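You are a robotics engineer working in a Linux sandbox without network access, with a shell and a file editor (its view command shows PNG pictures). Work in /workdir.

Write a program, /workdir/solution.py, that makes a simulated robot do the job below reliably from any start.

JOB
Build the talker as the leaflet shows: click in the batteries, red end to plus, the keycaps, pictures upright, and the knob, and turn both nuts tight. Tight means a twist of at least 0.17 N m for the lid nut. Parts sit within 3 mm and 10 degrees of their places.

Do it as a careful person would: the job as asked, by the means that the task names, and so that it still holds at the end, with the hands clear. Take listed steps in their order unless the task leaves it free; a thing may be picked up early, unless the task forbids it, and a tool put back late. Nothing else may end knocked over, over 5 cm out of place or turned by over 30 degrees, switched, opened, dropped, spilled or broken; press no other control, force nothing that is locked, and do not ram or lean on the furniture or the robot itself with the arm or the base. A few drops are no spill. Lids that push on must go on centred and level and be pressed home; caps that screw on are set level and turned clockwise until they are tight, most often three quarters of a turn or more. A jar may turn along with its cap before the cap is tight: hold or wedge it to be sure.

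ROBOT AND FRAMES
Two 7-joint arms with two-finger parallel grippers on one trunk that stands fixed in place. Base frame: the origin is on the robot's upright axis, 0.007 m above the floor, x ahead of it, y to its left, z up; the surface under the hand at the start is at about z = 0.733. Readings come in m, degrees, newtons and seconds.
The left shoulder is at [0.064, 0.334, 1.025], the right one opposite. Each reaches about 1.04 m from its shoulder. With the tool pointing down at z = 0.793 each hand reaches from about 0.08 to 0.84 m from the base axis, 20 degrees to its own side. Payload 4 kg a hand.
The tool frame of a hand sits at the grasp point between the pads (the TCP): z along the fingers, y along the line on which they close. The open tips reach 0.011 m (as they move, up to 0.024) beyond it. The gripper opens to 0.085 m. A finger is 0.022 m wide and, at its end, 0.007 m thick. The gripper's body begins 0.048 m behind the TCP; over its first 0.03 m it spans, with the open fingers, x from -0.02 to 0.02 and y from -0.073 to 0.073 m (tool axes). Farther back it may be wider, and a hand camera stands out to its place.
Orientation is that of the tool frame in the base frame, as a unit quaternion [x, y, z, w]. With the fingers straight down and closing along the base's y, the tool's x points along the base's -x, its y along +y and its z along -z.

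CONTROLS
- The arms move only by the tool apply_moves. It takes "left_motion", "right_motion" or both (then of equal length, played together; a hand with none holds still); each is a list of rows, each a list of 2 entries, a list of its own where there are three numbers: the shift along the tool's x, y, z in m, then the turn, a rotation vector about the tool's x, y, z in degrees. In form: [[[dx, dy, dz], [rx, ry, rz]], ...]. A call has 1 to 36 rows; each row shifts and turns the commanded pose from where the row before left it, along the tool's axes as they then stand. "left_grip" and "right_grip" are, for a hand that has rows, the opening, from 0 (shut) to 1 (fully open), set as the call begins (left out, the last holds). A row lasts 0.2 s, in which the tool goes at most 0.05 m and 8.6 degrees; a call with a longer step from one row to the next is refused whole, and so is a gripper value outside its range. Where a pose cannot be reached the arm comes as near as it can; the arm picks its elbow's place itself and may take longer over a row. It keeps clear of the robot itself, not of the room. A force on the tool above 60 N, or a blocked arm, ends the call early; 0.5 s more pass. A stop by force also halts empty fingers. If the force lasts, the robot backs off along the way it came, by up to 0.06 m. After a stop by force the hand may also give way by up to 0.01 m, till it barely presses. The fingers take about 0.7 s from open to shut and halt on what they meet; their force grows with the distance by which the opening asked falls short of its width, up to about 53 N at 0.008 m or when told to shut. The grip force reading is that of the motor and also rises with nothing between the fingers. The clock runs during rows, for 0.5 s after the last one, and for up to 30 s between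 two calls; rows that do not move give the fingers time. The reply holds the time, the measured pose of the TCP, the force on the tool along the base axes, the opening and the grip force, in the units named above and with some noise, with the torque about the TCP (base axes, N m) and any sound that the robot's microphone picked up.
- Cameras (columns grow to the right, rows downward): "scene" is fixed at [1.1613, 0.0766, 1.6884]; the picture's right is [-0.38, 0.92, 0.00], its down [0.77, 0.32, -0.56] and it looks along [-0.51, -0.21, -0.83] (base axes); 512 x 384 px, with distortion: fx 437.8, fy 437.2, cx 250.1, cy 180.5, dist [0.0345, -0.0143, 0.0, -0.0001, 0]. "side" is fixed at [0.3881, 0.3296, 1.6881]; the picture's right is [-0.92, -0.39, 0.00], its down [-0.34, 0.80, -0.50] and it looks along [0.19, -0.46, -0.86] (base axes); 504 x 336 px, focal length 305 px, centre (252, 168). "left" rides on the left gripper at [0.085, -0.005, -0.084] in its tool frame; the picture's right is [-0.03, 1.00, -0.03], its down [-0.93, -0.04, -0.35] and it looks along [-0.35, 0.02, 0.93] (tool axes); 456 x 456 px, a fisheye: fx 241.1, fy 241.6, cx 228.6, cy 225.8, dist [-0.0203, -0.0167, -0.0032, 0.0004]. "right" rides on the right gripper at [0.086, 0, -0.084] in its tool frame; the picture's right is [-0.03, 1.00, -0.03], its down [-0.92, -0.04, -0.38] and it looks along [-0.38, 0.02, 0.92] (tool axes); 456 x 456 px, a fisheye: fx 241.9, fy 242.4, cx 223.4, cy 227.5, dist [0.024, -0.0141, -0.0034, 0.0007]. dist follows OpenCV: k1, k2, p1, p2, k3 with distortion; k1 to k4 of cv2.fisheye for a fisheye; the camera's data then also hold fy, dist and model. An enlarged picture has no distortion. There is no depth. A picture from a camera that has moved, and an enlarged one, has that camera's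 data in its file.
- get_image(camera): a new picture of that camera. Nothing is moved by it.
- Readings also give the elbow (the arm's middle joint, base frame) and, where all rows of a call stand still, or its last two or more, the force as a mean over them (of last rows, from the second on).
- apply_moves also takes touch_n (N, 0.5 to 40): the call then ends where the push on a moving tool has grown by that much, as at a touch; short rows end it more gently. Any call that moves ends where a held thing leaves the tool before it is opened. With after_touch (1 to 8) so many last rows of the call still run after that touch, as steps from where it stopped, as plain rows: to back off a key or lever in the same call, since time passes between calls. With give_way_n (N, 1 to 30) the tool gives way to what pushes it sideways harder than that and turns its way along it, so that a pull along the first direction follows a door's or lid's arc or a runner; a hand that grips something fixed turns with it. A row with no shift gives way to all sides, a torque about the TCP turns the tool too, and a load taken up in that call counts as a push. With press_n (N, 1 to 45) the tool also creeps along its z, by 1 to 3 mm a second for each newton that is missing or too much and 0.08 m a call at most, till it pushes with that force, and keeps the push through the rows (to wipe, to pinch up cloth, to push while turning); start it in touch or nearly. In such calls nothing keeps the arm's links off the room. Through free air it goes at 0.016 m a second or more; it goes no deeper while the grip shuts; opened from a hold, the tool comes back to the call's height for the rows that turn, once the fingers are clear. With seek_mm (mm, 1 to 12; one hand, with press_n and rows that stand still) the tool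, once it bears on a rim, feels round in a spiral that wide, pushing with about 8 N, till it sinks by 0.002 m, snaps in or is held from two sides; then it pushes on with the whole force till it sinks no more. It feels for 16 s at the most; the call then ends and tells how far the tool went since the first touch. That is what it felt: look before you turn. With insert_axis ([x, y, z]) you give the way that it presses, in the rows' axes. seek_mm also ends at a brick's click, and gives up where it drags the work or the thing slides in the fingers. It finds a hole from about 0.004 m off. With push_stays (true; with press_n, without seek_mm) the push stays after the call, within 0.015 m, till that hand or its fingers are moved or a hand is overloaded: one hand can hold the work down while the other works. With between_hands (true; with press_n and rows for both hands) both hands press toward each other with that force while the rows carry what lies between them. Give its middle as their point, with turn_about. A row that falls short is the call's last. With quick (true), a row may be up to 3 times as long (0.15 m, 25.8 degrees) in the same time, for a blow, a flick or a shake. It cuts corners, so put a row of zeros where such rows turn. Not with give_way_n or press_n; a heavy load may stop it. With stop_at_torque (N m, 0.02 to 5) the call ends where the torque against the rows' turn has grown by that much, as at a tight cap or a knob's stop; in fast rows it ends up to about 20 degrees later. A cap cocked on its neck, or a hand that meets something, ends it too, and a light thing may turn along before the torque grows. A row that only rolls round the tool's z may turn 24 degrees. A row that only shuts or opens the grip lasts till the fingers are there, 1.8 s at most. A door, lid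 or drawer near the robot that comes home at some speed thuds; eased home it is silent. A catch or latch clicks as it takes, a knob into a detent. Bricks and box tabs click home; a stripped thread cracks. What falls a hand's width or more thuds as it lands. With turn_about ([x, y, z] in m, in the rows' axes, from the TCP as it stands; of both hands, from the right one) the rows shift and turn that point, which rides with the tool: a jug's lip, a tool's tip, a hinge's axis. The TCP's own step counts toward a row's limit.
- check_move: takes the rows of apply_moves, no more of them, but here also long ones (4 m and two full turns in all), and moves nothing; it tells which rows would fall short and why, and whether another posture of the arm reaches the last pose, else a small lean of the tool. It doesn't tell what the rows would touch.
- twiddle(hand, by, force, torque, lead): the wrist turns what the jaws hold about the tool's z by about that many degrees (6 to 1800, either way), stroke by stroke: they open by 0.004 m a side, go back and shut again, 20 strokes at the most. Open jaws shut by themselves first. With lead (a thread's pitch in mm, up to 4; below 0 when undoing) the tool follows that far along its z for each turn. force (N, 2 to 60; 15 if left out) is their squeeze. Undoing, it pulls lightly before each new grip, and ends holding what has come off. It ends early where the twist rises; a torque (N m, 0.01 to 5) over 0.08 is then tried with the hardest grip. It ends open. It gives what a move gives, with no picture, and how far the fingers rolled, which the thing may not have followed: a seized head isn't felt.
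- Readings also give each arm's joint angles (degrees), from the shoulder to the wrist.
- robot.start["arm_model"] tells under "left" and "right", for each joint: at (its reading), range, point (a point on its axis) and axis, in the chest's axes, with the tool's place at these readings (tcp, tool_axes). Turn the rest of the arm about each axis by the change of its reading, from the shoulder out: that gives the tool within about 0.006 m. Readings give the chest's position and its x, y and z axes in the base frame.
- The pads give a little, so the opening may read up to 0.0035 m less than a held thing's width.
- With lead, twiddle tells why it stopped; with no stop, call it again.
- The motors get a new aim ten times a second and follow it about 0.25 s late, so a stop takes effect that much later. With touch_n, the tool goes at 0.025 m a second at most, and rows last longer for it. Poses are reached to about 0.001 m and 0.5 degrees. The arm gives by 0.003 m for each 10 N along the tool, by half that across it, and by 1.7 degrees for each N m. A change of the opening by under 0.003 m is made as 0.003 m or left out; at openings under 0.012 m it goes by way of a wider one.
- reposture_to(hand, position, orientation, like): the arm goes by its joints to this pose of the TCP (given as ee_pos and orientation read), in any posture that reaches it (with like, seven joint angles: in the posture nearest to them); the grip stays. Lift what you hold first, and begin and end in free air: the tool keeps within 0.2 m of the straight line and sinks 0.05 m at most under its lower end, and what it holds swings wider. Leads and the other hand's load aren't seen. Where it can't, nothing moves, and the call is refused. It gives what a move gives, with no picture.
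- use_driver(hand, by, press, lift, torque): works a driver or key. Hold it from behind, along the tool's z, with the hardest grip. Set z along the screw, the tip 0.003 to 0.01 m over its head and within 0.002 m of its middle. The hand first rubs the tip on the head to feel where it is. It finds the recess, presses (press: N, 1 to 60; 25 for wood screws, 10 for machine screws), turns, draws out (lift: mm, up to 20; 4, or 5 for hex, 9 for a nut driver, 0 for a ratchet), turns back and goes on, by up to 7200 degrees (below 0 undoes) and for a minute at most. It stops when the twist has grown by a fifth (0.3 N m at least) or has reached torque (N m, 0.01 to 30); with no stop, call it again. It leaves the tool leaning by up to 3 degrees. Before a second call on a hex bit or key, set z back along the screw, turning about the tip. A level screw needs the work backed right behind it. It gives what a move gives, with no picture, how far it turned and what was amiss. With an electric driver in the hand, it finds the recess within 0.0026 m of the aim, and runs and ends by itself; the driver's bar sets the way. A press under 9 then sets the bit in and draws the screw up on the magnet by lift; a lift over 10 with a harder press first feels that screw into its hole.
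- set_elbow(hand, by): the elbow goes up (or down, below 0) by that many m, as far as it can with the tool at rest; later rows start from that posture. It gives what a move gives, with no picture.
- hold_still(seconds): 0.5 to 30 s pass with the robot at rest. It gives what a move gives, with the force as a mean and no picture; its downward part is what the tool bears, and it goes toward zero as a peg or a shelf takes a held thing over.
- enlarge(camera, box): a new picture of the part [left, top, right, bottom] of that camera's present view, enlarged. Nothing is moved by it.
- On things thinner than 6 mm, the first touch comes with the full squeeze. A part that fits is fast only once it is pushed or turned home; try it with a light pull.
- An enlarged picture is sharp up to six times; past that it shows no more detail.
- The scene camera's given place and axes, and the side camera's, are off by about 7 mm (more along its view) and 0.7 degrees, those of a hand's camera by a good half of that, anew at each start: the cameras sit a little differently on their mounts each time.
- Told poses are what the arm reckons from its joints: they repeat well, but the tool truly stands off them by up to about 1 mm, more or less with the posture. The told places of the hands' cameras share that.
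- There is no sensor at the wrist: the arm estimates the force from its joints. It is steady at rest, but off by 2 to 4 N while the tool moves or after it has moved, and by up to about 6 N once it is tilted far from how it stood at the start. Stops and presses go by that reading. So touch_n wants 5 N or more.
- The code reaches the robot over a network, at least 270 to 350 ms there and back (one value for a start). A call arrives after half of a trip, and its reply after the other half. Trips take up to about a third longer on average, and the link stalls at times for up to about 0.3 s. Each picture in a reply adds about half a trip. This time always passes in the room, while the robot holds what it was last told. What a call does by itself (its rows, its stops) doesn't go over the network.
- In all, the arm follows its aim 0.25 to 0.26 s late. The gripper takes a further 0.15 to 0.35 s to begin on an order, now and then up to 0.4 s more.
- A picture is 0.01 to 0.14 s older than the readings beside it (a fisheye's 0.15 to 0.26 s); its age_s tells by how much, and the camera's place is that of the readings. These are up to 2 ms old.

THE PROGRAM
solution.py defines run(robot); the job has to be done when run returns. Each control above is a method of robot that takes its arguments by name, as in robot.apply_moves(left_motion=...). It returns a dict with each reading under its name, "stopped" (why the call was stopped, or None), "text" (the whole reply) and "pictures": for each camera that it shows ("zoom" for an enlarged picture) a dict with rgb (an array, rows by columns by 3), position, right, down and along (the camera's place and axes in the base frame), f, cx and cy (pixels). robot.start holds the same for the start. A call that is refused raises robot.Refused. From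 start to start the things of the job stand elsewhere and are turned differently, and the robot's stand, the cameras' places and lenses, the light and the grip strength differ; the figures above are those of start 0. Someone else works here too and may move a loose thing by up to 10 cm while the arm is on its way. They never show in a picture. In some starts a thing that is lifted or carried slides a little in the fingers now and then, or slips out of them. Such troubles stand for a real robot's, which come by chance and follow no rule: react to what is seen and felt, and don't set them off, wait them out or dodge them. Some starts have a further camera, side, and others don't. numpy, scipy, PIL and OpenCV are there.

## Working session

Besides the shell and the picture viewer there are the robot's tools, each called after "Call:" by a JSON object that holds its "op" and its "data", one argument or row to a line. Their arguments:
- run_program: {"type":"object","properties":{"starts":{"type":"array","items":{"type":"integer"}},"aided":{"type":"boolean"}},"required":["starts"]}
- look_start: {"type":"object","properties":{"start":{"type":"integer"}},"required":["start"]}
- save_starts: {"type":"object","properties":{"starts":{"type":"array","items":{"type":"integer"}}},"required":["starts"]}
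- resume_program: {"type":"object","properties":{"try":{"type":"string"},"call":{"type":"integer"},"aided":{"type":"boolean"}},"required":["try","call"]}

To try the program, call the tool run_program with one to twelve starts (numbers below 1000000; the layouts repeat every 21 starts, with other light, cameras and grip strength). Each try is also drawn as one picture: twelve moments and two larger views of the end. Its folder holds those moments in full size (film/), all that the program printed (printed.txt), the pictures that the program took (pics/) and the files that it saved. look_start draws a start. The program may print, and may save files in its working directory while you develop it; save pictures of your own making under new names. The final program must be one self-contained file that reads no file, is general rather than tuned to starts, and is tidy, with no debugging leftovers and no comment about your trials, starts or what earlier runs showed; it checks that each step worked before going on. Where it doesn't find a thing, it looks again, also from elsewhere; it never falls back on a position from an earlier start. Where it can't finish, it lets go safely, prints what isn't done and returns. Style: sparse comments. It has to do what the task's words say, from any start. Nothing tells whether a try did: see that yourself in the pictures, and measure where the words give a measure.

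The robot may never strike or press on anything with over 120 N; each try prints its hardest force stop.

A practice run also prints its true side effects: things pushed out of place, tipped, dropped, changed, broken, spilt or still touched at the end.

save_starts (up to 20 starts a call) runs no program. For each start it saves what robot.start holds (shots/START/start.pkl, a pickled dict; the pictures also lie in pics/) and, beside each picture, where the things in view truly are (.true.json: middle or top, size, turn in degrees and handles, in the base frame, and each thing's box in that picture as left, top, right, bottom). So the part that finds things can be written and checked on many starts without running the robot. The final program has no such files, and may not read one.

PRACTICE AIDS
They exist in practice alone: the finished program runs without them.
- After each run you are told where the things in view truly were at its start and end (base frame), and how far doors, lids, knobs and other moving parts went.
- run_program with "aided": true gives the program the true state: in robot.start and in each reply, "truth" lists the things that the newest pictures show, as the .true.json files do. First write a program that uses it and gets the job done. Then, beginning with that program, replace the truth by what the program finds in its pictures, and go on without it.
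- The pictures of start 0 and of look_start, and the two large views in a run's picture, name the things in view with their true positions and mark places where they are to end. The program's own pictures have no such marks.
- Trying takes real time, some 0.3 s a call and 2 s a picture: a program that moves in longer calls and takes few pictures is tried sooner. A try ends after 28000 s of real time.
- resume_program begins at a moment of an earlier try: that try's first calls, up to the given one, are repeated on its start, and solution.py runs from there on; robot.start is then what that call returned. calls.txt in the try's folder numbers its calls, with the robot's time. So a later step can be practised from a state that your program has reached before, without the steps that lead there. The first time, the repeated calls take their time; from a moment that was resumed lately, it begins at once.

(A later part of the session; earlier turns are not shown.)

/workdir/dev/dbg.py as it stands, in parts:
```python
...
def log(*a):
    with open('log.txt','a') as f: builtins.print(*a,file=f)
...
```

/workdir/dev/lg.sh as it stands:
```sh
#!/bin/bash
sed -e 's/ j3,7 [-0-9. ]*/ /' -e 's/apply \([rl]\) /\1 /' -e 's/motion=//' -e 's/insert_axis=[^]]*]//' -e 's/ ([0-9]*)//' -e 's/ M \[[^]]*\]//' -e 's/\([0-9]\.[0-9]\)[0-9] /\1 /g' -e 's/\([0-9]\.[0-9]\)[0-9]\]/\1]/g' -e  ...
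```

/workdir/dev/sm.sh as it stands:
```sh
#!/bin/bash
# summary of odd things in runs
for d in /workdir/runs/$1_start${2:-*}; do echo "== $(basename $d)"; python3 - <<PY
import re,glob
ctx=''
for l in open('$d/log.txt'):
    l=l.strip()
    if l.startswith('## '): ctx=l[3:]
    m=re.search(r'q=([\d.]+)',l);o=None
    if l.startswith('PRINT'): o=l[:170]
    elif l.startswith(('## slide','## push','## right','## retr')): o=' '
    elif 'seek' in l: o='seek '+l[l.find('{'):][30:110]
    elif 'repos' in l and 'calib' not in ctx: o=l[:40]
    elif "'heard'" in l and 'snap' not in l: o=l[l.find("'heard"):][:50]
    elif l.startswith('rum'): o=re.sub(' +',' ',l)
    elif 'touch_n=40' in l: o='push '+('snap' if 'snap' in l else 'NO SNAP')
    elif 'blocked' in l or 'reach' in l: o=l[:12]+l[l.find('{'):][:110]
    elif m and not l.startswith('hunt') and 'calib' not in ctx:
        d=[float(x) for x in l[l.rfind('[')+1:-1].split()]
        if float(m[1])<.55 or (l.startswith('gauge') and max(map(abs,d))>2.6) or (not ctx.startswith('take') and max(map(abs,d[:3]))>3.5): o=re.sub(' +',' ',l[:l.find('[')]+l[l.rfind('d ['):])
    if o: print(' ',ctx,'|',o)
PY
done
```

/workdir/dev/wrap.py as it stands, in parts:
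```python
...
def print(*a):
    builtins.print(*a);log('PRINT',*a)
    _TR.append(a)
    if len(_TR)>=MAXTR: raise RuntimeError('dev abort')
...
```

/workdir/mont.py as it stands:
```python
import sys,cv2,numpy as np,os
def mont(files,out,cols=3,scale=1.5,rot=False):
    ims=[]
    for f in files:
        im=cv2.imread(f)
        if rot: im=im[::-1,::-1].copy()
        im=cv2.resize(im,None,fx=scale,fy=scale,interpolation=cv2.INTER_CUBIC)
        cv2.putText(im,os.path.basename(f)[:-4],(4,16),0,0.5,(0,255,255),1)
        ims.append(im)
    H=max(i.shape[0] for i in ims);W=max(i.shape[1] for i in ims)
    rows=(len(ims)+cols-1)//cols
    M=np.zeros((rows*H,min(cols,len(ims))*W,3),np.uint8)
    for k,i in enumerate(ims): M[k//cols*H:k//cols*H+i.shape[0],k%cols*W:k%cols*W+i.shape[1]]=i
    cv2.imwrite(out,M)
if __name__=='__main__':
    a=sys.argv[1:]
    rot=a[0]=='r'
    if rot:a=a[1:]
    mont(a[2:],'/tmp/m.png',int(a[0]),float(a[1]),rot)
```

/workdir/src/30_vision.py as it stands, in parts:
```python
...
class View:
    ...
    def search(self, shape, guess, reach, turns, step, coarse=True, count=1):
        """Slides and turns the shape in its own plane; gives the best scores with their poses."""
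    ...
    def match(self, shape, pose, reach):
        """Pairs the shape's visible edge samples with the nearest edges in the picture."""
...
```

Call:
{"op": "run_program", "data": {
  "starts": [6,7,9,10,11,12,14,15,16,17,18,19],
  "aided": true
}}

```text
start 6: the program ran to its end; ended at 1471 s after 515 calls; force stops 0; side effects: none; picture: runs/038_start6/film.png
truly, at the start (base frame, m): talker case middle [0.679, -0.132, 0.76], turned -93.0 degrees; speaker middle [0.848, -0.114, 0.749], turned -20.0 degrees; switch board middle [0.635, -0.443, 0.748], turned -90.0 degrees; talker lid middle [0.814, 0.109, 0.757], turned 155.0 degrees; battery middle [0.451, -0.374, 0.745], turned 172.0 degrees; battery middle [0.537, -0.025, 0.745], turned 10.0 degrees; more keycap middle [0.783, -0.305, 0.746], turned -2.0 degrees; drink keycap middle [0.503, -0.574, 0.746], turned 138.0 degrees; eat keycap middle [0.582, 0.068, 0.746], turned -148.0 degrees; yes keycap middle [0.712, 0.343, 0.746], turned -50.0 degrees; no keycap middle [0.639, -0.576, 0.746], turned 142.0 degrees; help keycap middle [0.597, 0.242, 0.746], turned 76.0 degrees; lid nut middle [0.777, -0.422, 0.744], turned 25.0 degrees; lid nut middle [0.455, -0.297, 0.744], turned -155.0 degrees; volume knob middle [0.515, -0.385, 0.747], turned 175.0 degrees; battery rest middle [0.529, -0.261, 0.742], turned -60.0 degrees
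truly, at the end (base frame, m): talker case middle [0.679, -0.134, 0.76], turned -94.0 degrees; speaker middle [0.742, -0.059, 0.755], turned 32.0 degrees; switch board middle [0.649, -0.132, 0.76], turned -94.0 degrees; talker lid middle [0.679, -0.135, 0.77], turned -94.0 degrees; battery middle [0.735, -0.167, 0.755], turned -94.0 degrees; battery middle [0.739, -0.111, 0.755], turned -94.0 degrees; more keycap middle [0.678, -0.08, 0.77], turned -94.0 degrees; drink keycap middle [0.674, -0.134, 0.77], turned -94.0 degrees; eat keycap middle [0.67, -0.188, 0.77], turned -94.0 degrees; yes keycap middle [0.628, -0.077, 0.77], turned -94.0 degrees; no keycap middle [0.624, -0.131, 0.77], turned -94.0 degrees; help keycap middle [0.621, -0.185, 0.77], turned -94.0 degrees; lid nut middle [0.673, -0.04, 0.777], turned 116.0 degrees; lid nut middle [0.661, -0.227, 0.777], turned 146.0 degrees; volume knob middle [0.732, -0.218, 0.78], turned 177.0 degrees; battery rest middle [0.529, -0.261, 0.742], turned -60.0 degrees
Trying again: the help keycap slipped out of the fingers
The talker is built.

start 7: the program ran to its end; ended at 1486 s after 547 calls; force stops 0; side effects: none; picture: runs/038_start7/film.png
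truly, at the start (base frame, m): 
truly, at the end (base frame, m): 
The talker is built.

start 9: the simulator could not run this start; take another

start 10: the program ran to its end; ended at 492 s after 209 calls; force stops 0; side effects: talker drink is still touched; picture: runs/038_start10/film.png
truly, at the start (base frame, m): talker case middle [0.724, 0.096, 0.769], turned -77.0 degrees; speaker middle [0.764, -0.145, 0.758], turned -119.0 degrees; switch board middle [0.771, -0.319, 0.757], turned -95.0 degrees; talker lid middle [0.765, 0.442, 0.767], turned 8.0 degrees; battery middle [0.55, 0.123, 0.755], turned -117.0 degrees; battery middle [0.658, -0.185, 0.755], turned 162.0 degrees; more keycap middle [0.471, 0.527, 0.756], turned 44.0 degrees; drink keycap middle [0.867, -0.077, 0.756], turned -52.0 degrees; eat keycap middle [0.583, -0.204, 0.756], turned 66.0 degrees; yes keycap middle [0.6, -0.336, 0.756], turned 14.0 degrees; no keycap middle [0.53, 0.339, 0.756], turned 49.0 degrees; help keycap middle [0.596, 0.26, 0.756], turned -111.0 degrees; lid nut middle [0.54, -0.155, 0.754], turned 117.0 degrees; lid nut middle [0.509, -0.048, 0.754], turned -122.0 degrees; volume knob middle [0.573, 0.001, 0.756], turned -110.0 degrees; battery rest middle [0.598, -0.078, 0.751], turned -87.0 degrees
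truly, at the end (base frame, m): talker case middle [0.686, 0.135, 0.769], turned -77.0 degrees; speaker middle [0.726, 0.225, 0.764], turned -136.0 degrees; switch board middle [0.657, 0.129, 0.769], turned -78.0 degrees; talker lid middle [0.765, 0.442, 0.767], turned 8.0 degrees; battery middle [0.737, 0.174, 0.765], turned -77.0 degrees; battery middle [0.749, 0.119, 0.765], turned -78.0 degrees; more keycap middle [0.67, 0.187, 0.78], turned -77.0 degrees; drink keycap middle [0.541, 0.12, 0.804], turned -107.0 degrees; eat keycap middle [0.583, -0.204, 0.756], turned 66.0 degrees; yes keycap middle [0.6, -0.336, 0.756], turned 14.0 degrees; no keycap middle [0.53, 0.339, 0.756], turned 49.0 degrees; help keycap middle [0.596, 0.26, 0.756], turned -111.0 degrees; lid nut middle [0.54, -0.155, 0.754], turned 117.0 degrees; lid nut middle [0.509, -0.048, 0.754], turned -122.0 degrees; volume knob middle [0.573, 0.001, 0.756], turned -110.0 degrees; battery rest middle [0.598, -0.078, 0.751], turned -87.0 degrees
Trying again: the battery is not where it was expected
Trying again: the right hand did not arrive: None
Trying again: the right hand did not arrive: None
Trying again: the right hand did not arrive: None
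Trying again: the right hand did not arrive: None
Trying again: the right hand did not arrive: None
dev abort

start 11: the program ran to its end; ended at 1489 s after 522 calls; force stops 0; side effects: talker rest was pushed out of place; picture: runs/038_start11/film.png
truly, at the start (base frame, m): talker case middle [0.708, -0.071, 0.763], turned -90.0 degrees; speaker middle [0.84, -0.136, 0.752], turned -94.0 degrees; switch board middle [0.76, -0.471, 0.752], turned -159.0 degrees; talker lid middle [0.867, 0.31, 0.761], turned 71.0 degrees; battery middle [0.632, -0.214, 0.749], turned -173.0 degrees; battery middle [0.696, -0.244, 0.749], turned 15.0 degrees; more keycap middle [0.707, 0.367, 0.75], turned -5.0 degrees; drink keycap middle [0.479, -0.475, 0.75], turned -23.0 degrees; eat keycap middle [0.668, 0.182, 0.75], turned -102.0 degrees; yes keycap middle [0.618, -0.376, 0.75], turned 28.0 degrees; no keycap middle [0.542, -0.112, 0.75], turned -62.0 degrees; help keycap middle [0.538, -0.344, 0.75], turned -91.0 degrees; lid nut middle [0.684, -0.386, 0.748], turned -145.0 degrees; lid nut middle [0.519, -0.406, 0.748], turned 173.0 degrees; volume knob middle [0.749, 0.159, 0.751], turned 97.0 degrees; battery rest middle [0.546, -0.2, 0.746], turned -86.0 degrees
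truly, at the end (base frame, m): talker case middle [0.573, -0.058, 0.763], turned -146.0 degrees; speaker middle [0.671, -0.063, 0.758], turned -108.0 degrees; switch board middle [0.557, -0.033, 0.763], turned -146.0 degrees; talker lid middle [0.573, -0.057, 0.774], turned -146.0 degrees; battery middle [0.628, -0.091, 0.759], turned -147.0 degrees; battery middle [0.581, -0.122, 0.759], turned -146.0 degrees; more keycap middle [0.616, -0.023, 0.774], turned -146.0 degrees; drink keycap middle [0.571, -0.053, 0.774], turned -146.0 degrees; eat keycap middle [0.526, -0.084, 0.774], turned -146.0 degrees; yes keycap middle [0.588, 0.018, 0.774], turned -145.0 degrees; no keycap middle [0.543, -0.012, 0.774], turned -146.0 degrees; help keycap middle [0.498, -0.042, 0.774], turned -146.0 degrees; lid nut middle [0.645, 0.004, 0.781], turned 92.0 degrees; lid nut middle [0.488, -0.1, 0.781], turned -150.0 degrees; volume knob middle [0.539, -0.15, 0.784], turned 64.0 degrees; battery rest middle [0.507, -0.216, 0.746], turned -50.0 degrees
Trying again: the case is not where it was expected
The talker is built.

start 12: the program ran to its end; ended at 1354 s after 462 calls; force stops 0; side effects: none; picture: runs/038_start12/film.png
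truly, at the start (base frame, m): talker case middle [0.691, -0.031, 0.76], turned -100.0 degrees; speaker middle [0.657, -0.293, 0.749], turned -24.0 degrees; switch board middle [0.924, -0.343, 0.748], turned 161.0 degrees; talker lid middle [0.716, 0.286, 0.758], turned -88.0 degrees; battery middle [0.783, -0.195, 0.746], turned 56.0 degrees; battery middle [0.592, -0.402, 0.746], turned 97.0 degrees; more keycap middle [0.511, 0.317, 0.747], turned 84.0 degrees; drink keycap middle [0.522, -0.178, 0.747], turned 12.0 degrees; eat keycap middle [0.561, 0.024, 0.747], turned -94.0 degrees; yes keycap middle [0.563, -0.33, 0.747], turned 152.0 degrees; no keycap middle [0.562, 0.159, 0.747], turned 80.0 degrees; help keycap middle [0.535, -0.053, 0.747], turned -153.0 degrees; lid nut middle [0.722, -0.24, 0.745], turned -115.0 degrees; lid nut middle [0.758, -0.476, 0.745], turned -84.0 degrees; volume knob middle [0.693, 0.432, 0.747], turned 115.0 degrees; battery rest middle [0.617, -0.201, 0.743], turned -71.0 degrees
truly, at the end (base frame, m): talker case middle [0.688, -0.035, 0.76], turned -100.0 degrees; speaker middle [0.758, 0.033, 0.755], turned 9.0 degrees; switch board middle [0.658, -0.03, 0.76], turned -99.0 degrees; talker lid middle [0.687, -0.035, 0.771], turned -100.0 degrees; battery middle [0.74, -0.074, 0.756], turned -99.0 degrees; battery middle [0.749, -0.018, 0.756], turned -99.0 degrees; more keycap middle [0.692, 0.019, 0.771], turned -101.0 degrees; drink keycap middle [0.683, -0.035, 0.771], turned -100.0 degrees; eat keycap middle [0.674, -0.088, 0.771], turned -100.0 degrees; yes keycap middle [0.642, 0.027, 0.771], turned -99.0 degrees; no keycap middle [0.633, -0.026, 0.771], turned -99.0 degrees; help keycap middle [0.624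, -0.08, 0.771], turned -100.0 degrees; lid nut middle [0.66, -0.126, 0.778], turned -33.0 degrees; lid nut middle [0.692, 0.059, 0.778], turned -100.0 degrees; volume knob middle [0.731, -0.124, 0.781], turned 50.0 degrees; battery rest middle [0.617, -0.201, 0.743], turned -71.0 degrees
The talker is built.

start 14: the program ran to its end; ended at 1259 s after 452 calls; force stops 0; side effects: none; picture: runs/038_start14/film.png
truly, at the start (base frame, m): talker case middle [0.702, -0.175, 0.756], turned -98.0 degrees; speaker middle [0.562, -0.565, 0.745], turned 107.0 degrees; switch board middle [0.837, -0.492, 0.745], turned -174.0 degrees; talker lid middle [0.719, 0.149, 0.754], turned 170.0 degrees; battery middle [0.459, -0.565, 0.742], turned 145.0 degrees; battery middle [0.529, -0.098, 0.742], turned 23.0 degrees; more keycap middle [0.71, -0.001, 0.743], turned 89.0 degrees; drink keycap middle [0.524, -0.437, 0.743], turned 65.0 degrees; eat keycap middle [0.71, 0.357, 0.743], turned 9.0 degrees; yes keycap middle [0.511, -0.209, 0.743], turned -12.0 degrees; no keycap middle [0.584, -0.028, 0.743], turned 124.0 degrees; help keycap middle [0.711, -0.369, 0.743], turned -13.0 degrees; lid nut middle [0.81, -0.293, 0.741], turned -153.0 degrees; lid nut middle [0.467, -0.507, 0.741], turned 77.0 degrees; volume knob middle [0.6, -0.449, 0.744], turned -39.0 degrees; battery rest middle [0.508, -0.319, 0.739], turned -109.0 degrees
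truly, at the end (base frame, m): talker case middle [0.701, -0.176, 0.756], turned -99.0 degrees; speaker middle [0.77, -0.106, 0.751], turned 173.0 degrees; switch board middle [0.671, -0.171, 0.756], turned -99.0 degrees; talker lid middle [0.701, -0.176, 0.767], turned -99.0 degrees; battery middle [0.753, -0.213, 0.752], turned -99.0 degrees; battery middle [0.762, -0.158, 0.753], turned -99.0 degrees; more keycap middle [0.704, -0.121, 0.767], turned -99.0 degrees; drink keycap middle [0.696, -0.175, 0.767], turned -98.0 degrees; eat keycap middle [0.687, -0.228, 0.767], turned -99.0 degrees; yes keycap middle [0.654, -0.114, 0.767], turned -99.0 degrees; no keycap middle [0.646, -0.167, 0.767], turned -99.0 degrees; help keycap middle [0.638, -0.22, 0.767], turned -99.0 degrees; lid nut middle [0.674, -0.267, 0.774], turned 115.0 degrees; lid nut middle [0.703, -0.081, 0.774], turned -165.0 degrees; volume knob middle [0.746, -0.264, 0.777], turned -39.0 degrees; battery rest middle [0.508, -0.319, 0.739], turned -109.0 degrees
The talker is built.

start 15: the program ran to its end; ended at 1497 s after 518 calls; force stops 0; side effects: none; picture: runs/038_start15/film.png
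truly, at the start (base frame, m): talker case middle [0.626, 0.175, 0.761], turned 171.0 degrees; speaker middle [0.529, 0.349, 0.75], turned 91.0 degrees; switch board middle [0.772, -0.06, 0.749], turned -58.0 degrees; talker lid middle [0.684, 0.446, 0.759], turned -81.0 degrees; battery middle [0.667, -0.319, 0.747], turned -32.0 degrees; battery middle [0.808, 0.134, 0.747], turned -36.0 degrees; more keycap middle [0.446, 0.472, 0.748], turned 168.0 degrees; drink keycap middle [0.752, -0.23, 0.748], turned 12.0 degrees; eat keycap middle [0.823, -0.345, 0.748], turned -154.0 degrees; yes keycap middle [0.58, -0.214, 0.748], turned 116.0 degrees; no keycap middle [0.513, 0.672, 0.748], turned 121.0 degrees; help keycap middle [0.644, -0.139, 0.748], turned 4.0 degrees; lid nut middle [0.573, -0.153, 0.746], turned 133.0 degrees; lid nut middle [0.828, -0.183, 0.746], turned -101.0 degrees; volume knob middle [0.552, 0.423, 0.748], turned -90.0 degrees; battery rest middle [0.577, 0.01, 0.744], turned -60.0 degrees
truly, at the end (base frame, m): talker case middle [0.631, 0.186, 0.761], turned 169.0 degrees; speaker middle [0.697, 0.113, 0.756], turned 80.0 degrees; switch board middle [0.637, 0.215, 0.761], turned 168.0 degrees; talker lid middle [0.631, 0.186, 0.772], turned 169.0 degrees; battery middle [0.646, 0.124, 0.757], turned 169.0 degrees; battery middle [0.591, 0.135, 0.757], turned 169.0 degrees; more keycap middle [0.685, 0.18, 0.772], turned 168.0 degrees; drink keycap middle [0.632, 0.191, 0.772], turned 168.0 degrees; eat keycap middle [0.579, 0.202, 0.772], turned 168.0 degrees; yes keycap middle [0.695, 0.229, 0.772], turned 169.0 degrees; no keycap middle [0.642, 0.24, 0.772], turned 169.0 degrees; help keycap middle [0.589, 0.251, 0.772],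 turned 168.0 degrees; lid nut middle [0.725, 0.179, 0.779], turned -176.0 degrees; lid nut middle [0.541, 0.216, 0.779], turned -63.0 degrees; volume knob middle [0.541, 0.144, 0.782], turned -101.0 degrees; battery rest middle [0.577, 0.01, 0.744], turned -60.0 degrees
Trying again: the fingers missed the help keycap
The talker is built.

start 16: the program ran to its end; ended at 1514 s after 575 calls; force stops 0; side effects: none; picture: runs/038_start16/film.png
truly, at the start (base frame, m): talker case middle [0.678, -0.185, 0.754], turned -85.0 degrees; speaker middle [0.559, -0.564, 0.743], turned -71.0 degrees; switch board middle [0.853, -0.517, 0.742], turned -41.0 degrees; talker lid middle [0.776, 0.065, 0.752], turned -118.0 degrees; battery middle [0.543, -0.151, 0.74], turned 28.0 degrees; battery middle [0.528, -0.225, 0.74], turned -11.0 degrees; more keycap middle [0.703, -0.355, 0.741], turned -7.0 degrees; drink keycap middle [0.814, -0.203, 0.741], turned -55.0 degrees; eat keycap middle [0.661, -0.475, 0.741], turned 174.0 degrees; yes keycap middle [0.555, 0.284, 0.741], turned -94.0 degrees; no keycap middle [0.572, -0.024, 0.741], turned -90.0 degrees; help keycap middle [0.739, -0.445, 0.741], turned 75.0 degrees; lid nut middle [0.773, -0.321, 0.739], turned 25.0 degrees; lid nut middle [0.621, 0.086, 0.739], turned -6.0 degrees; volume knob middle [0.593, 0.197, 0.741], turned -119.0 degrees; battery rest middle [0.54, -0.312, 0.737], turned -48.0 degrees
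truly, at the end (base frame, m): talker case middle [0.672, -0.188, 0.754], turned -91.0 degrees; speaker middle [0.731, -0.109, 0.749], turned 14.0 degrees; switch board middle [0.642, -0.187, 0.754], turned -91.0 degrees; talker lid middle [0.672, -0.187, 0.765], turned -91.0 degrees; battery middle [0.73, -0.161, 0.75], turned -91.0 degrees; battery middle [0.729, -0.217, 0.75], turned -90.0 degrees; more keycap middle [0.668, -0.133, 0.765], turned -90.0 degrees; drink keycap middle [0.667, -0.187, 0.765], turned -90.0 degrees; eat keycap middle [0.666, -0.241, 0.765], turned -91.0 degrees; yes keycap middle [0.618, -0.133, 0.765], turned -91.0 degrees; no keycap middle [0.617, -0.187, 0.765], turned -90.0 degrees; help keycap middle [0.616, -0.241, 0.765], turned -90.0 degrees; lid nut middle [0.661, -0.094, 0.772], turned -23.0 degrees; lid nut middle [0.659, -0.282, 0.772], turned -112.0 degrees; volume knob middle [0.729, -0.268, 0.775], turned -152.0 degrees; battery rest middle [0.54, -0.312, 0.737], turned -48.0 degrees
Trying again: the battery is not where it was expected
Trying again: the nut is not where it was expected
The talker is built.

start 17: the program ran to its end; ended at 1616 s after 589 calls; force stops 0; side effects: none; picture: runs/038_start17/film.png
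truly, at the start (base frame, m): talker case middle [0.722, 0.18, 0.754], turned -69.0 degrees; speaker middle [0.849, -0.026, 0.743], turned -17.0 degrees; switch board middle [0.884, -0.196, 0.742], turned -72.0 degrees; talker lid middle [0.631, 0.437, 0.752], turned 4.0 degrees; battery middle [0.58, 0.053, 0.74], turned -70.0 degrees; battery middle [0.658, -0.141, 0.74], turned 74.0 degrees; more keycap middle [0.631, 0.627, 0.741], turned -123.0 degrees; drink keycap middle [0.642, -0.248, 0.741], turned 1.0 degrees; eat keycap middle [0.541, 0.125, 0.741], turned -58.0 degrees; yes keycap middle [0.716, -0.068, 0.741], turned -145.0 degrees; no keycap middle [0.482, 0.546, 0.741], turned -174.0 degrees; help keycap middle [0.666, -0.362, 0.741], turned 20.0 degrees; lid nut middle [0.737, -0.24, 0.739], turned 103.0 degrees; lid nut middle [0.797, -0.03, 0.739], turned 170.0 degrees; volume knob middle [0.581, 0.213, 0.741], turned -178.0 degrees
truly, at the end (base frame, m): talker case middle [0.702, 0.207, 0.754], turned -70.0 degrees; speaker middle [0.729, 0.301, 0.749], turned -58.0 degrees; switch board middle [0.675, 0.196, 0.754], turned -69.0 degrees; talker lid middle [0.703, 0.207, 0.765], turned -70.0 degrees; battery middle [0.747, 0.252, 0.75], turned -70.0 degrees; battery middle [0.767, 0.199, 0.75], turned -69.0 degrees; more keycap middle [0.679, 0.255, 0.765], turned -68.0 degrees; drink keycap middle [0.698, 0.205, 0.765], turned -69.0 degrees; eat keycap middle [0.717, 0.154, 0.765], turned -69.0 degrees; yes keycap middle [0.632, 0.238, 0.765], turned -70.0 degrees; no keycap middle [0.651, 0.187, 0.765], turned -69.0 degrees; help keycap middle [0.67, 0.137, 0.765], turned -70.0 degrees; lid nut middle [0.724, 0.114, 0.771], turned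 102.0 degrees; lid nut middle [0.659, 0.291, 0.771], turned 103.0 degrees; volume knob middle [0.785, 0.152, 0.775], turned 171.0 degrees; battery rest middle [0.629, -0.054, 0.736], turned -82.0 degrees
Trying again: the lid slipped out of the fingers
The talker is built.

start 18: the simulator could not run this start; take another

start 19: the program ran to its end; ended at 1416 s after 481 calls; force stops 0; side effects: none; picture: runs/038_start19/film.png
truly, at the start (base frame, m): talker case middle [0.756, -0.019, 0.769], turned 178.0 degrees; speaker middle [0.543, 0.468, 0.758], turned 156.0 degrees; switch board middle [0.853, -0.304, 0.757], turned -78.0 degrees; talker lid middle [0.741, 0.262, 0.766], turned -177.0 degrees; battery middle [0.549, 0.012, 0.754], turned 156.0 degrees; battery middle [0.605, 0.047, 0.754], turned 77.0 degrees; more keycap middle [0.632, -0.321, 0.755], turned -145.0 degrees; drink keycap middle [0.597, -0.074, 0.755], turned 112.0 degrees; eat keycap middle [0.69, -0.4, 0.755], turned 14.0 degrees; yes keycap middle [0.562, -0.284, 0.755], turned 88.0 degrees; no keycap middle [0.552, 0.331, 0.755], turned 102.0 degrees; help keycap middle [0.576, -0.409, 0.755], turned 156.0 degrees; lid nut middle [0.556, -0.034, 0.753], turned 147.0 degrees; lid nut middle [0.72, -0.199, 0.753], turned -11.0 degrees; volume knob middle [0.575, 0.283, 0.756], turned -135.0 degrees; battery rest middle [0.639, -0.206, 0.751], turned 114.0 degrees
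truly, at the end (base frame, m): talker case middle [0.654, 0.102, 0.769], turned -161.0 degrees; speaker middle [0.748, 0.073, 0.764], turned 20.0 degrees; switch board middle [0.644, 0.13, 0.769], turned -161.0 degrees; talker lid middle [0.654, 0.102, 0.78], turned -161.0 degrees; battery middle [0.698, 0.056, 0.764], turned -161.0 degrees; battery middle [0.645, 0.038, 0.765], turned -161.0 degrees; more keycap middle [0.703, 0.124, 0.779], turned -161.0 degrees; drink keycap middle [0.652, 0.107, 0.779], turned -161.0 degrees; eat keycap middle [0.601, 0.089, 0.779], turned -161.0 degrees; yes keycap middle [0.687, 0.172, 0.779], turned -161.0 degrees; no keycap middle [0.636, 0.154, 0.779], turned -161.0 degrees; help keycap middle [0.585, 0.136, 0.779], turned -161.0 degrees; lid nut middle [0.738, 0.144, 0.786], turned -159.0 degrees; lid nut middle [0.561, 0.083, 0.786], turned 5.0 degrees; volume knob middle [0.597, 0.021, 0.79], turned -161.0 degrees; battery rest middle [0.639, -0.206, 0.751], turned 114.0 degrees
The talker is built.
```

```bash
cd /workdir; ls runs | grep 038; bash dev/lg.sh 038 10 | tail -42 | head -30 | cut -c1-200; echo; bash dev/lg.sh 038 11 | grep -B22 -A3 "PRINT Trying"
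```

```text
038_start10
038_start11
038_start12
038_start14
038_start15
038_start16
038_start17
038_start18
038_start19
038_start6
038_start7
038_start9
 fit36 other q=0.8 [686.3 135.4 747.2 y-77.3 t0.0] d [ 0.0 1.2 -0.1 0.0 -0. 0.1]
187 442.9 l touch_n=8 2 [670.2 186.1 799.0 y-77.1 t0.1] F [-0.7 0.7 0.0] w 36.0 29.5 {STOP2} 
## click_in left more keycap call 187
188 445.5 l touch_n=38 2 [669.9 186.7 798.0 y-77.2 t0.3] F [-2.2 0.3 1.9] w 36.0 30.2 {STOP2 'heard': 'snap' 'stopped in row 2 (left hand)': "the force on the tool changed by as much as was asked; the
189 447.1 l 1 grip=0.482 [669.1 186.5 796.9 y-77.6 t0.1] F [-0.9 0.5 -0.1] w 41.2 0.1 
190 448.7 l 3 [669.5 187.1 842.1 y-77.6 t0.1] F [-1.5 0.4 -0.4] w 41.2 0.2 
#### advance drink keycap call 190
## shift drink keycap call 190
## take right drink keycap spin90 tilt36 w36 call 190
191 452.9 l 13 [340.2 270.0 961.5 y-0.1 t0.5] F [-0.9 0.6 -0.7] w 41.2 0.0 
192 457.9 r 20 grip=0.565 [860.8 -81.1 821.1 y37.5 t35.9] F [0.2 -2.8 0.4] w 48.4 0.0 
 fit37 drink q=0.9 [865.9 -75.8 747.2 y-52.4 t0.0] d [-0.5 0.1 -0.1 0. -0. -0.2]
194 461.6 r touch_n=8 2 [860.7 -79.9 776.4 y37.7 t35.9] F [2.1 -1.0 1.6] w 48.4 0.0 
195 463.7 r 1 grip=0.0 [860.5 -80.0 776.2 y37.4 t35.9] F [2.0 -0.8 1.5] w 36.0 29.8 
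196 465.1 r 1 [860.5 -79.8 796.1 y37.4 t35.9] F [0.4 -2.2 1.0] w 36.0 29.7 
## set_down right spin90 tilt36 w36 call 196
197 469.0 r 15 [559.2 120.1 813.1 y-14.4 t36.1] F [1.8 -1.9 2.4] w 36.0 29.3 {'right hand out of reach approached as far as the arm can': 'row 13 (row 13: the arm would meet the other arm; short by 0.
PRINT Trying again: the right hand did not arrive: None
## clear_hands call 197
198 470.2 r 1 grip=0.0 [559.1 120.7 812.7 y-14.3 t36.1] F [1.0 -2.7 1.4] w 36.0 29.6 
199 471.9 r 3 [559.3 120.3 837.3 y-14.3 t36.1] F [-0.5 -0.5 2.4] w 36.0 29.6 
## set_down right spin90 tilt36 w36 call 199
200 473.8 r 5 [551.8 120.5 825.7 y-15.4 t36.1] F [1.8 -0.3 0.3] w 36.0 29.1 {'right hand out of reach approached as far as the arm can': 'row 2 (row 2: the arm would meet the other arm; short by 0.008
PRINT Trying again: the right hand did not arrive: None
## clear_hands call 200
201 475.0 r 1 grip=0.0 [551.7 121.0 825.9 y-15.4 t36.1] F [1.6 -0.2 0.4] w 36.0 29.5 
202 476.6 r 3 [551.7 121.0 850.8 y-15.4 t36.1] F [0.5 -1.3 1.1] w 36.0 29.6 
## set_down right spin90 tilt36 w36 call 202
203 482.2 r 5 [538.1 121.7 816.0 y-16.6 t35.6] F [1.1 0.1 2.6] w 36.0 29.5 {'right hand out of reach approached as far as the arm can': 'row 3 (row 3: the arm would meet the other arm; short by 0.017 
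PRINT Trying again: the right hand did not arrive: None

314 876.2 r 1 grip=0.376 [597.1 37.4 802.4 y-44.9 t0.2] F [0.4 -1.2 2.3] w 32.4 0.0 
315 878.0 r 1 grip=0.0 [597.0 37.3 802.4 y-44.9 t0.2] F [0.1 -1.6 2.1] w 24.0 83.5 
316 882.6 r press_n=15 stop_at_torque=0.4 17 [597.9 38.6 802.4 y-65.7 t0.7] F [-1.0 -2.2 0.0] w 24.0 83.8 {'stopped': 'stopped in row 12 (right hand): the torque grew by the amount asked; the commanded pose is now the me
317 884.1 r 1 grip=0.376 [597.8 38.7 802.5 y-65.5 t0.7] F [-0.8 -2.0 0.5] w 32.0 0.0 
318 885.6 r 3 [598.6 38.9 846.7 y-65.5 t0.7] F [-0.6 -1.4 1.0] w 32.0 0.0 
## straddle right nut spin0 tilt0 w24 call 318
319 887.9 r 6 grip=0.376 [597.9 37.7 838.1 y-44.4 t0.1] F [0.6 0.6 1.4] w 32.0 0.1 
 fit84 other q=0.8 [639.5 -45.0 742.5 y-70.1 t0.0] d [-2.3 -0.6 0.3 -0. -0. -0.3]
321 892.0 r touch_n=8 2 [596.5 39.0 801.4 y-45.0 t0.4] F [0.2 -1.3 2.1] w 32.0 0.1 
322 899.1 twidd r by=50 lead=1.0 torque=0.0 [596.0 38.8 801.7 y-95.1 t0.1] F [-1.0 -1.0 0.7] w 34.8 0.1 {'fingers rolled': 50.0 'strokes': 1} 
 fit85 other q=0.0 [636.3 -40.2 742.7 y-77.0 t0.0] d [-5.6 -1.3 0.4 -0. -0. -6.8]
324 902.5 r 6 grip=0.376 [597.3 39.3 802.1 y-45.1 t0.3] F [-0.2 0.6 1.3] w 31.6 0.1 
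325 914.5 twidd r by=50 lead=1.0 torque=0.0 [597.5 38.6 802.8 y-44.9 t0.6] F [0.3 -0.7 0.2] w 34.8 0.1 {'stopped': 'the twist at the wrist rose to the torque asked for' 'strokes': 2} 
 fit86 other q=0.0 [629.7 -51.7 741.9 y-66.1 t0.0] d [ 2.9 -11.4 -0.3 0. 0. 4. ]
327 917.6 r 1 grip=0.376 [595.7 38.3 801.8 y-44.7 t0.1] F [0.3 -1.1 1.1] w 32.0 0.0 
328 919.4 r 1 grip=0.0 [595.8 38.2 801.8 y-44.7 t0.1] F [0.1 -1.4 0.8] w 24.0 83.5 
329 921.6 r press_n=15 stop_at_torque=0.4 17 [597.2 40.0 802.0 y-48.2 t0.1] F [-2.4 -3.7 2.6] w 24.0 83.3 {'stopped': 'stopped in row 6 (right hand): the torque grew by the amount asked; the commanded pose is now the mea
330 923.2 r 1 grip=0.376 [597.5 39.8 801.8 y-48.2 t0.1] F [0.1 -2.1 1.6] w 32.0 0.1 
331 924.9 r 3 [597.5 39.3 846.9 y-48.2 t0.1] F [-0.2 0.3 1.2] w 32.0 0.1 
## straddle right nut spin0 tilt0 w24 call 331
332 926.8 r 4 grip=0.376 [596.4 39.9 838.4 y-45.0 t0.2] F [-0.9 -0.6 1.8] w 32.0 0.0 
 fit87 other q=0.0 [636.4 -51.3 741.9 y-75.0 t0.0] d [ 4.8 -5.0 -0.2 0. -0. -4.8]
PRINT Trying again: the case is not where it was expected
## clear_hands call 333
334 929.8 r 1 grip=0.435 [596.5 39.9 838.5 y-45.0 t0.2] F [-0.9 -0.6 1.8] w 36.9 0.0 
335 931.4 r 3 [596.6 39.2 882.8 y-45.0 t0.2] F [-0.1 -0.4 1.3] w 36.9 0.1 
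```

```bash
cd /workdir; cat > dev/nt.py <<'E'
import re,glob,sys
for f in sorted(glob.glob(f'runs/{sys.argv[1]}_*/log.txt')):
    o='';tot=0;yaw=0
    for l in open(f):
        m=re.search(r'yaw ([-\d.]+)',l)
        if l.startswith('## tighten'): o+=' || ';tot=0
        if 'twidd' in l:
            r=re.search(r"rolled': ([-\d.]+)",l);r=float(r[1]) if r else 0;tot+=r
            if 'stopped' in l: o+=f' stop@{tot:.0f}'
        if 'stop_at_torque' in l:
            o+=f" P{float(re.search(r'press_n=([\d.]+)',l)[1]):.0f}:{(yaw-float(m[1]))%360:.0f}{'S' if 'stopped' in l else ''}/{re.search(r'M \[.*?, .*?, (.*?)\]',l)[1]}@{tot:.0f}"
        if m and re.match(r'\d+ ',l): yaw=float(m[1])
    print(f[9:-8],o)
E
python3 dev/nt.py 038; bash dev/sm.sh 038 | grep -v "| $" | cut -c1-190 | grep -v 'other arm\|not arrive' | head -120
```

```text
start10 
start11  ||  stop@1431 P15:21S/-0.09@1431 stop@1481 P15:3S/0.13@1481 ||  stop@0 P15:1S/-0.05@0 stop@1 P15:1S/0.22@1 ||  stop@1422 P15:34/0.59@1422 stop@1422 P15:8S/0.03@1422
start12  ||  stop@1428 P15:11S/0.07@1428 stop@1428 P15:13S/-0.51@1428 ||  stop@1421 P15:27S/-0.17@1421 stop@1421 P15:1S/-0.52@1421
start14  ||  stop@1433 P15:22S/-0.3@1433 stop@1433 P15:2S/-0.37@1433 ||  stop@1421 P15:21S/-0.4@1421 stop@1421 P15:1S/-0.3@1421
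start15  ||  stop@1421 P15:33S/-0.21@1421 stop@1421 P15:14S/0.1@1421 ||  stop@1421 P15:35/0.23@1421 stop@1421 P15:21S/-0.3@1421
start16  ||  stop@1431 P15:25S/-0.18@1431 stop@1431 P15:7S/-0.05@1431 ||  stop@1431 P15:16S/0.02@1431 stop@1431 P15:5S/-0.13@1431
start17  ||  stop@1481 P15:18S/0.05@1481 stop@1481 P15:1S/-0.25@1481 ||  stop@1437 P15:13S/-0.09@1437 stop@1437 P15:1S/0.05@1437
start18 
start19  ||  stop@1431 P15:19S/-0.21@1431 stop@1431 P15:2S/-0.25@1431 ||  stop@1422 P15:21S/0.01@1422 stop@1422 P15:4S/-0.12@1422
start6  ||  stop@1432 P12:35/0.14@1432 stop@1432 P11:35/0.3@1432 ||  stop@1422 P12:35/0.2@1422 stop@1423 P12:35/0.24@1423
start7  ||  stop@1432 P10:35/0.1@1432 stop@1432 P10:35/0.04@1432 ||  stop@1432 P10:34/0.23@1432 stop@1432 P10:34/0.08@1432
start9 
== 038_start10
  slide_case battery call 65 |  
  take left battery spin0 tilt15 w14.1 call 84 | fit16 CELL q=0.00 d [-9.56 9.02 0. 0. 0. 0.81]
  take left battery spin0 tilt15 w14.1 call 84 | PRINT Trying again: the battery is not where it was expected
  examine battery call 89 | rum17 CELL q=0.80 [661.46 -171.41 749.59 yaw -77.11 tilt 22.96] guess [680. -80.] truth [ 664. -170. 755.] -78.0 116 13s
  examine battery call 89 | rum18 CELL q=0.81 [662.88 -169.36 754.42 yaw -77.85 tilt 8.16] guess [680. -80.] truth [ 664. -170. 755.] -78.0 116 14s
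  seat left spin30 tilt29 w38 call 152 | seek  first touch': [0.0019, 0.008, -0.0047]}
  inspect left speaker call 159 | fit27 other q=0.85 d [-7.8 2.94 -0.41 -0. 0. -0.45]
  set_down right  spin90 tilt36 w36  call 196 | 197 469.0 (1{'right hand out of reach, approached as far as the arm can': 'row 13 (row 13: the arm would meet the other ar
== 038_start11
  slide_case battery call 53 |  
  seat left spin0 tilt15 w36 call 146 | seek (left hand): it sank and bears again, or is held from two sides; the commanded p
  seat right spin0 tilt0 w24 call 222 | seek e first touch': [-0.0018, -0.0022, -0.0026]}
  tighten right nut spin0 tilt0 w24 call 227 | fit55 other q=0.72 d [ 3.02 -5.09 -0.33 -0.01 -0. -2.35]
  straddle right nut spin0 tilt0 w24 call 318 | fit85 other q=0.06 d [-5.64 -1.36 0.49 -0. -0. -6.89]
  straddle right nut spin0 tilt0 w24 call 318 | fit86 other q=0.08 d [ 2.9 -11.44 -0.3 0. 0. 4. ]
  straddle right nut spin0 tilt0 w24 call 331 | fit87 other q=0.07 d [ 4.81 -5.01 -0.23 0. -0. -4.84]
  straddle right nut spin0 tilt0 w24 call 331 | PRINT Trying again: the case is not where it was expected
  examine nut call 335 | rum88 NUT q=0.74 [595.17 27.80 770.50 yaw -142.50 tilt 36.70] guess [596. 38.] truth [598. 40. 781.] 172.0 0 4s
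  examine nut call 335 | rum89 NUT q=0.35 [605.90 20.82 770.45 yaw -151.20 tilt 47.28] guess [596. 38.] truth [598. 40. 781.] 172.0 0 3s
  examine nut call 335 | rum90 NUT q=0.62 [599.06 35.04 767.85 yaw -122.33 tilt 3.00] guess [596. 38.] truth [598. 40. 781.] 172.0 0 4s
  straddle right nut spin180 tilt0 w24 call 381 | fit94 other q=0.79 d [ 0.38 -12.09 1.09 -0. 0. -7.51]
  straddle right nut spin180 tilt0 w24 call 494 | fit129 other q=0.76 d [-4.33 9.44 0.16 -0. -0. -5.55]
  straddle right nut spin180 tilt0 w24 call 494 | fit130 other q=0.81 d [ 1.5 4.81 -0.15 -0. -0. -2.2 ]
  inspect right nut call 504 | fit131 other q=0.84 d [-3.85 12.4 0.09 -0. -0. -7.43]
  click_in left knob call 517 | PRINT The talker is built.
== 038_start12
  seat left spin180 tilt-15 w36 call 122 | seek (left hand): it sank and bears again, or is held from two sides; the commanded p
  seat left spin0 tilt0 w24 call 225 | gauge q=0.82 d [ 1. 0.16 0.32 0.45 -0.39 -9.82]
  click_in left knob call 457 | PRINT The talker is built.
== 038_start14
  seat right spin150 tilt15 w38 call 81 | gauge q=0.92 d [ 0.44 0.43 -1.18 -0.02 -0.59 -6.69]
  seat right spin90 tilt0 w36 call 180 | gauge q=0.93 d [ 0.54 0.05 -2.63 0.1 -0.11 0.4 ]
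  set_down right  spin90 tilt22 w24  call 207 | fit51 NUT q=0.31 d [-0.7 0. 0.41 -0.54 1.54 -0.54]
  set_down right  spin90 tilt22 w24  call 207 | gauge q=0.47 d [-1.35 0.15 -0.48 -0.15 2.57 -0.59]
  seat right spin0 tilt0 w24 call 330 | gauge q=0.79 d [-0.73 -0.37 -0.73 0.31 0.07 10.8 ]
  inspect right nut call 435 | fit123 NUT q=0.54 d [ 0.98 0.09 0. 0. -0. -11.13]
  click_in right knob call 447 | PRINT The talker is built.
== 038_start15
  seat left spin180 tilt0 w36 call 112 | seek (left hand): it sank and bears again, or is held from two sides; the commanded p
  seat left spin270 tilt8 w36 call 160 | seek  first touch': [0.0015, 0.0021, 0.0]}
  seat left spin270 tilt0 w36 call 173 | seek  first touch': [0.003, 0.0085, -0.0038]}
  take left help keycap spin270 tilt15 w36 call 181 | PRINT Trying again: the fingers missed the help keycap
  examine help keycap call 187 | rum43 help q=0.82 [628.70 -222.77 740.51 yaw 7.51 tilt 0.51] guess [ 644. -138.] truth [ 628. -224. 748.] 7.0 0 38s
  examine help keycap call 187 | rum44 help q=0.83 [628.73 -223.79 738.81 yaw 7.65 tilt 1.00] guess [ 644. -138.] truth [ 628. -224. 748.] 7.0 0 49s
  inspect left nut call 370 | fit90 NUT q=0.48 d [-0.87 0.06 0. -0. -0. -9.72]
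  set_down right  spin210 tilt22 w24  call 379 | fit92 NUT q=0.15 d [ 2.24 2.5 -1.7 0.71 0.72 0.59]
  set_down right  spin210 tilt22 w24  call 379 | gauge q=0.15 d [ 1.73 2.3 -2.74 0.43 1.95 0.17]
  seat left spin180 tilt0 w24 call 390 | gauge q=0.70 d [-0.46 0.16 0.15 0.07 0.26 10.21]
  inspect left nut call 495 | fit128 NUT q=0.52 d [-0.99 0.46 0. -0. 0. 3. ]
  seat left spin180 tilt0 w25.5 call 503 | seek (left hand): it sank and bears again, or is held from two sides; the commanded p
  click_in left knob call 508 | push snap
  click_in left knob call 508 | PRINT The talker is built.
== 038_start16
  set_down right  spin90 tilt-29 w49.7  call 59 | gauge q=0.83 d [ 0.06 0.07 -0.24 0.1 -1.28 2.76]
  take right battery spin180 tilt0 w14.1 call 76 | fit14 CELL q=0.53 d [-0.69 0.45 -0.26 -0. 0. 0.31]
  seat right spin180 tilt0 w14.1 call 81 | fit15 CELL q=0.00 d [-0.23 -0.24 -0.08 0.03 2.49 -1.24]
  seat right spin180 tilt0 w14.1 call 81 | gauge q=0.00 d [-0.55 0.09 0.37 0.08 3.2 -0.41]
  seat right spin180 tilt0 w14.1 call 81 | PRINT Trying again: the battery is not where it was expected
  set_down right  spin180 tilt0 w14.1 call 85 | fit16 CELL q=0.00 d [ 0.22 0.09 -0.44 0.03 2.03 -0.8 ]
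  set_down right  spin180 tilt0 w14.1 call 85 | gauge q=0.00 d [-0.25 0.06 0.09 0.05 2.41 -0.95]
  examine battery call 90 | rum17 CELL q=0.78 [633.21 -358.36 738.07 yaw 5.15 tilt 14.93] guess [ 620. -360.] truth [ 633. -359. 740.] 5.0 9 11s
  examine battery call 90 | rum18 CELL q=0.83 [633.46 -358.47 741.90 yaw 4.95 tilt 21.20] guess [ 620. -360.] truth [ 633. -359. 740.] 5.0 9 16s
  straddle right nut spin0 tilt0 w24 call 385 | fit94 other q=0.88 d [ 1.03 -5.56 0.1 0.01 0.01 -3.54]
  take right nut spin30 tilt0 w24 call 398 | fit97 NUT q=0.00 d [9.65 6.27 0. 0. 0. 1.67]
  take right nut spin30 tilt0 w24 call 398 | PRINT Trying again: the nut is not where it was expected
  examine nut call 402 | rum98 NUT q=0.85 [685.50 116.84 737.11 yaw -2.52 tilt 1.74] guess [620. 86.] truth [686. 118. 739.] -3.0 0 5s
  examine nut call 402 | rum99 NUT q=0.79 [690.73 120.43 738.27 yaw -7.96 tilt 36.89] guess [620. 86.] truth [686. 118. 739.] -3.0 0 8s
  seat right spin0 tilt0 w24 call 453 | gauge q=0.79 d [ 0.03 -0.47 -1.28 0.04 0.07 9.19]
  seat right spin90 tilt15 w25.5 call 566 | seek (right hand): it sank and bears again, or is held from two sides; the commanded 
  click_in right knob call 571 | PRINT The talker is built.
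== 038_start17
  seat left spin0 tilt15 w14.1 call 112 | gauge q=0.74 d [ 0.15 0.26 2.84 -0.01 0.32 -0.7 ]
  seat right spin90 tilt22 w15.6 call 139 | seek (right hand): it sank and bears again, or is held from two sides; the commanded 
  seat left spin0 tilt8 w14 call 251 | PRINT Trying again: the lid slipped out of the fingers
  examine lid call 255 | rum51 LID q=0.88 [697.23 319.29 752.51 yaw -34.06 tilt 12.80] guess [707. 261.] truth [700. 323. 772.] -34.0 13 47s
  examine lid call 255 | rum52 LID q=0.93 [697.53 319.36 752.84 yaw -33.97 tilt 13.20] guess [707. 261.] truth [700. 323. 772.] -34.0 13 32s
  seat left spin0 tilt8 w14 call 305 | fit56 LID q=0.35 d [ 0.85 7.42 -3.33 -2.07 -0.15 0.22]
  seat left spin0 tilt8 w14 call 305 | gauge q=0.87 d [-1.35 0.35 -7.13 1.76 0.99 -0.73]
  set_down right  spin90 tilt22 w24  call 319 | fit60 NUT q=0.15 d [ 0.11 -0.91 0.2 -2.39 1.02 0.29]
  set_down right  spin90 tilt22 w24  call 319 | gauge q=0.15 d [ 0.39 -0.63 1.06 -1.16 1.1 -0.23]
  slide_case nut call 441 |  
  seat left spin0 tilt0 w24 call 466 | gauge q=0.73 d [-0.02 -0.21 0.33 0.24 -0.57 10.11]
  seat left spin60 tilt15 w25.5 call 579 | seek (left hand): it sank and bears again, or is held from two sides; the commanded p
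  click_in left knob call 584 | PRINT The talker is built.
== 038_start18
  take right battery spin90 tilt0 w49.7 call 66 | fit12 CELL q=0.00 d [-7.86 8.44 0. 0. 0. -8.39]
  take right battery spin90 tilt0 w49.7 call 66 | PRINT Trying again: the battery is not where it was expected
  examine battery call 70 | rum13 CELL q=0.77 [613.31 -90.42 747.84 yaw 21.26 tilt 34.04] guess [ 575. -125.] truth [613. -90. 744.] 22.0 4 35s
  examine battery call 70 | rum14 CELL q=0.81 [612.94 -89.79 745.31 yaw 23.00 tilt 42.62] guess [ 575. -125.] truth [613. -90. 744.] 22.0 4 12s
== 038_start19
  slide_case more keycap call 118 |  
  seat left spin90 tilt15 w36 call 180 | seek  first touch': [-0.0004, 0.0015, -0.0001]}
  seat left spin180 tilt22 w14 call 221 | fit51 LID q=0.45 d [ 1.43 0.57 -1.3 0.58 -3.28 -0.02]
  seat left spin180 tilt22 w14 call 221 | gauge q=0.85 d [ 1.37 2.11 -5.94 2.37 -2.2 0.5 ]
  slide_case nut call 229 |  
  straddle left nut spin180 tilt0 w24 call 339 | fit89 other q=0.71 d [ 0.88 -4.09 0.68 -0. 0. -2.28]
  click_in left knob call 476 | PRINT The talker is built.
== 038_start6
  seat right spin150 tilt29 w38 call 93 | gauge q=0.92 d [ 0.04 0.41 -0.13 -0.05 0.53 -5.13]
  seat left spin270 tilt-15 w36 call 182 | PRINT Trying again: the help keycap slipped out of the fingers
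  examine help keycap call 186 | rum43 help q=0.81 [608.07 210.57 735.49 yaw 52.63 tilt 2.86] guess [625. 183.] truth [608. 212. 746.] 53.0 0 39s
  examine help keycap call 186 | rum44 help q=0.83 [609.16 209.47 740.59 yaw 52.59 tilt 1.98] guess [625. 183.] truth [608. 212. 746.] 53.0 0 41s
  survey  call 191 | 193 527.0 (1537) repos r [340.00 -270.30
  seat right spin180 tilt0 w24 call 274 | gauge q=0.90 d [-0.44 -0.12 -1.06 -0.17 -0.03 -8.84]
  seat right spin90 tilt0 w25.5 call 500 | seek (right hand): it sank and bears again, or is held from two sides; the commanded 
  click_in right knob call 505 | push snap
  click_in right knob call 505 | PRINT The talker is built.
== 038_start7
  slide_case battery call 83 |  
  take right battery spin270 tilt0 w49.7 call 101 | 103 212.6 (543) repos l [340.60 270.40 9
  seat left spin0 tilt15 w14.1 call 131 | gauge q=0.84 d [ 1.59 -0.01 3.77 -0.01 0.56 -0.34]
  click_in left knob call 537 | push snap
  click_in left knob call 537 | PRINT The talker is built.
== 038_start9
```

```bash
cd /workdir/runs; python3 ../mont.py 4 0.75 038_start16/fit014_CELL.jpg 038_start16/fit015_CELL.jpg 038_start14/fit051_NUT.jpg 038_start15/fit092_NUT.jpg 038_start17/fit060_NUT.jpg 038_start15/fit090_NUT.jpg 038_start11/rum088_NUT.jpg 038_start11/rum089_NUT.jpg; cat 038_start18/printed.txt | tail -3; tail -2 038_start18/log.txt | cut -c1-200; tail -2 038_start9/log.txt | cut -c1-200; nproc; free -g | head -2
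```

```text
Trying again: the battery is not where it was expected
92 240.5 (546) apply l motion=12 grip=0.0 [510.20 210.00 1170.70 yaw 0.14 tilt 21.90] F [-1.4, -1.6, 0.1] M [0.21, -0.15, 0.04] w 0.0 23.0 j3,7 -12.5 -22.1 0.103 0.329  
scan 4 (556)
72 185.7 (530) apply r motion=21 [700.30 -100.30 798.80 yaw 146.65 tilt 0.23] F [-0.3, -0.6, -0.1] M [0.18, -0.14, 0.04] w 14.0 26.7 j3,7 -32.4 114.5 0.444 -0.268  
   fit13 CELL q=0.78 [700.02 -100.34 778.24 yaw -33.46 tilt 0.46] d [-0.79  0.82 -0.2   0.01 -0.11 -0.28]
2
               total        used        free      shared  buff/cache   available
Mem:               3           0           3           0           0           3
```

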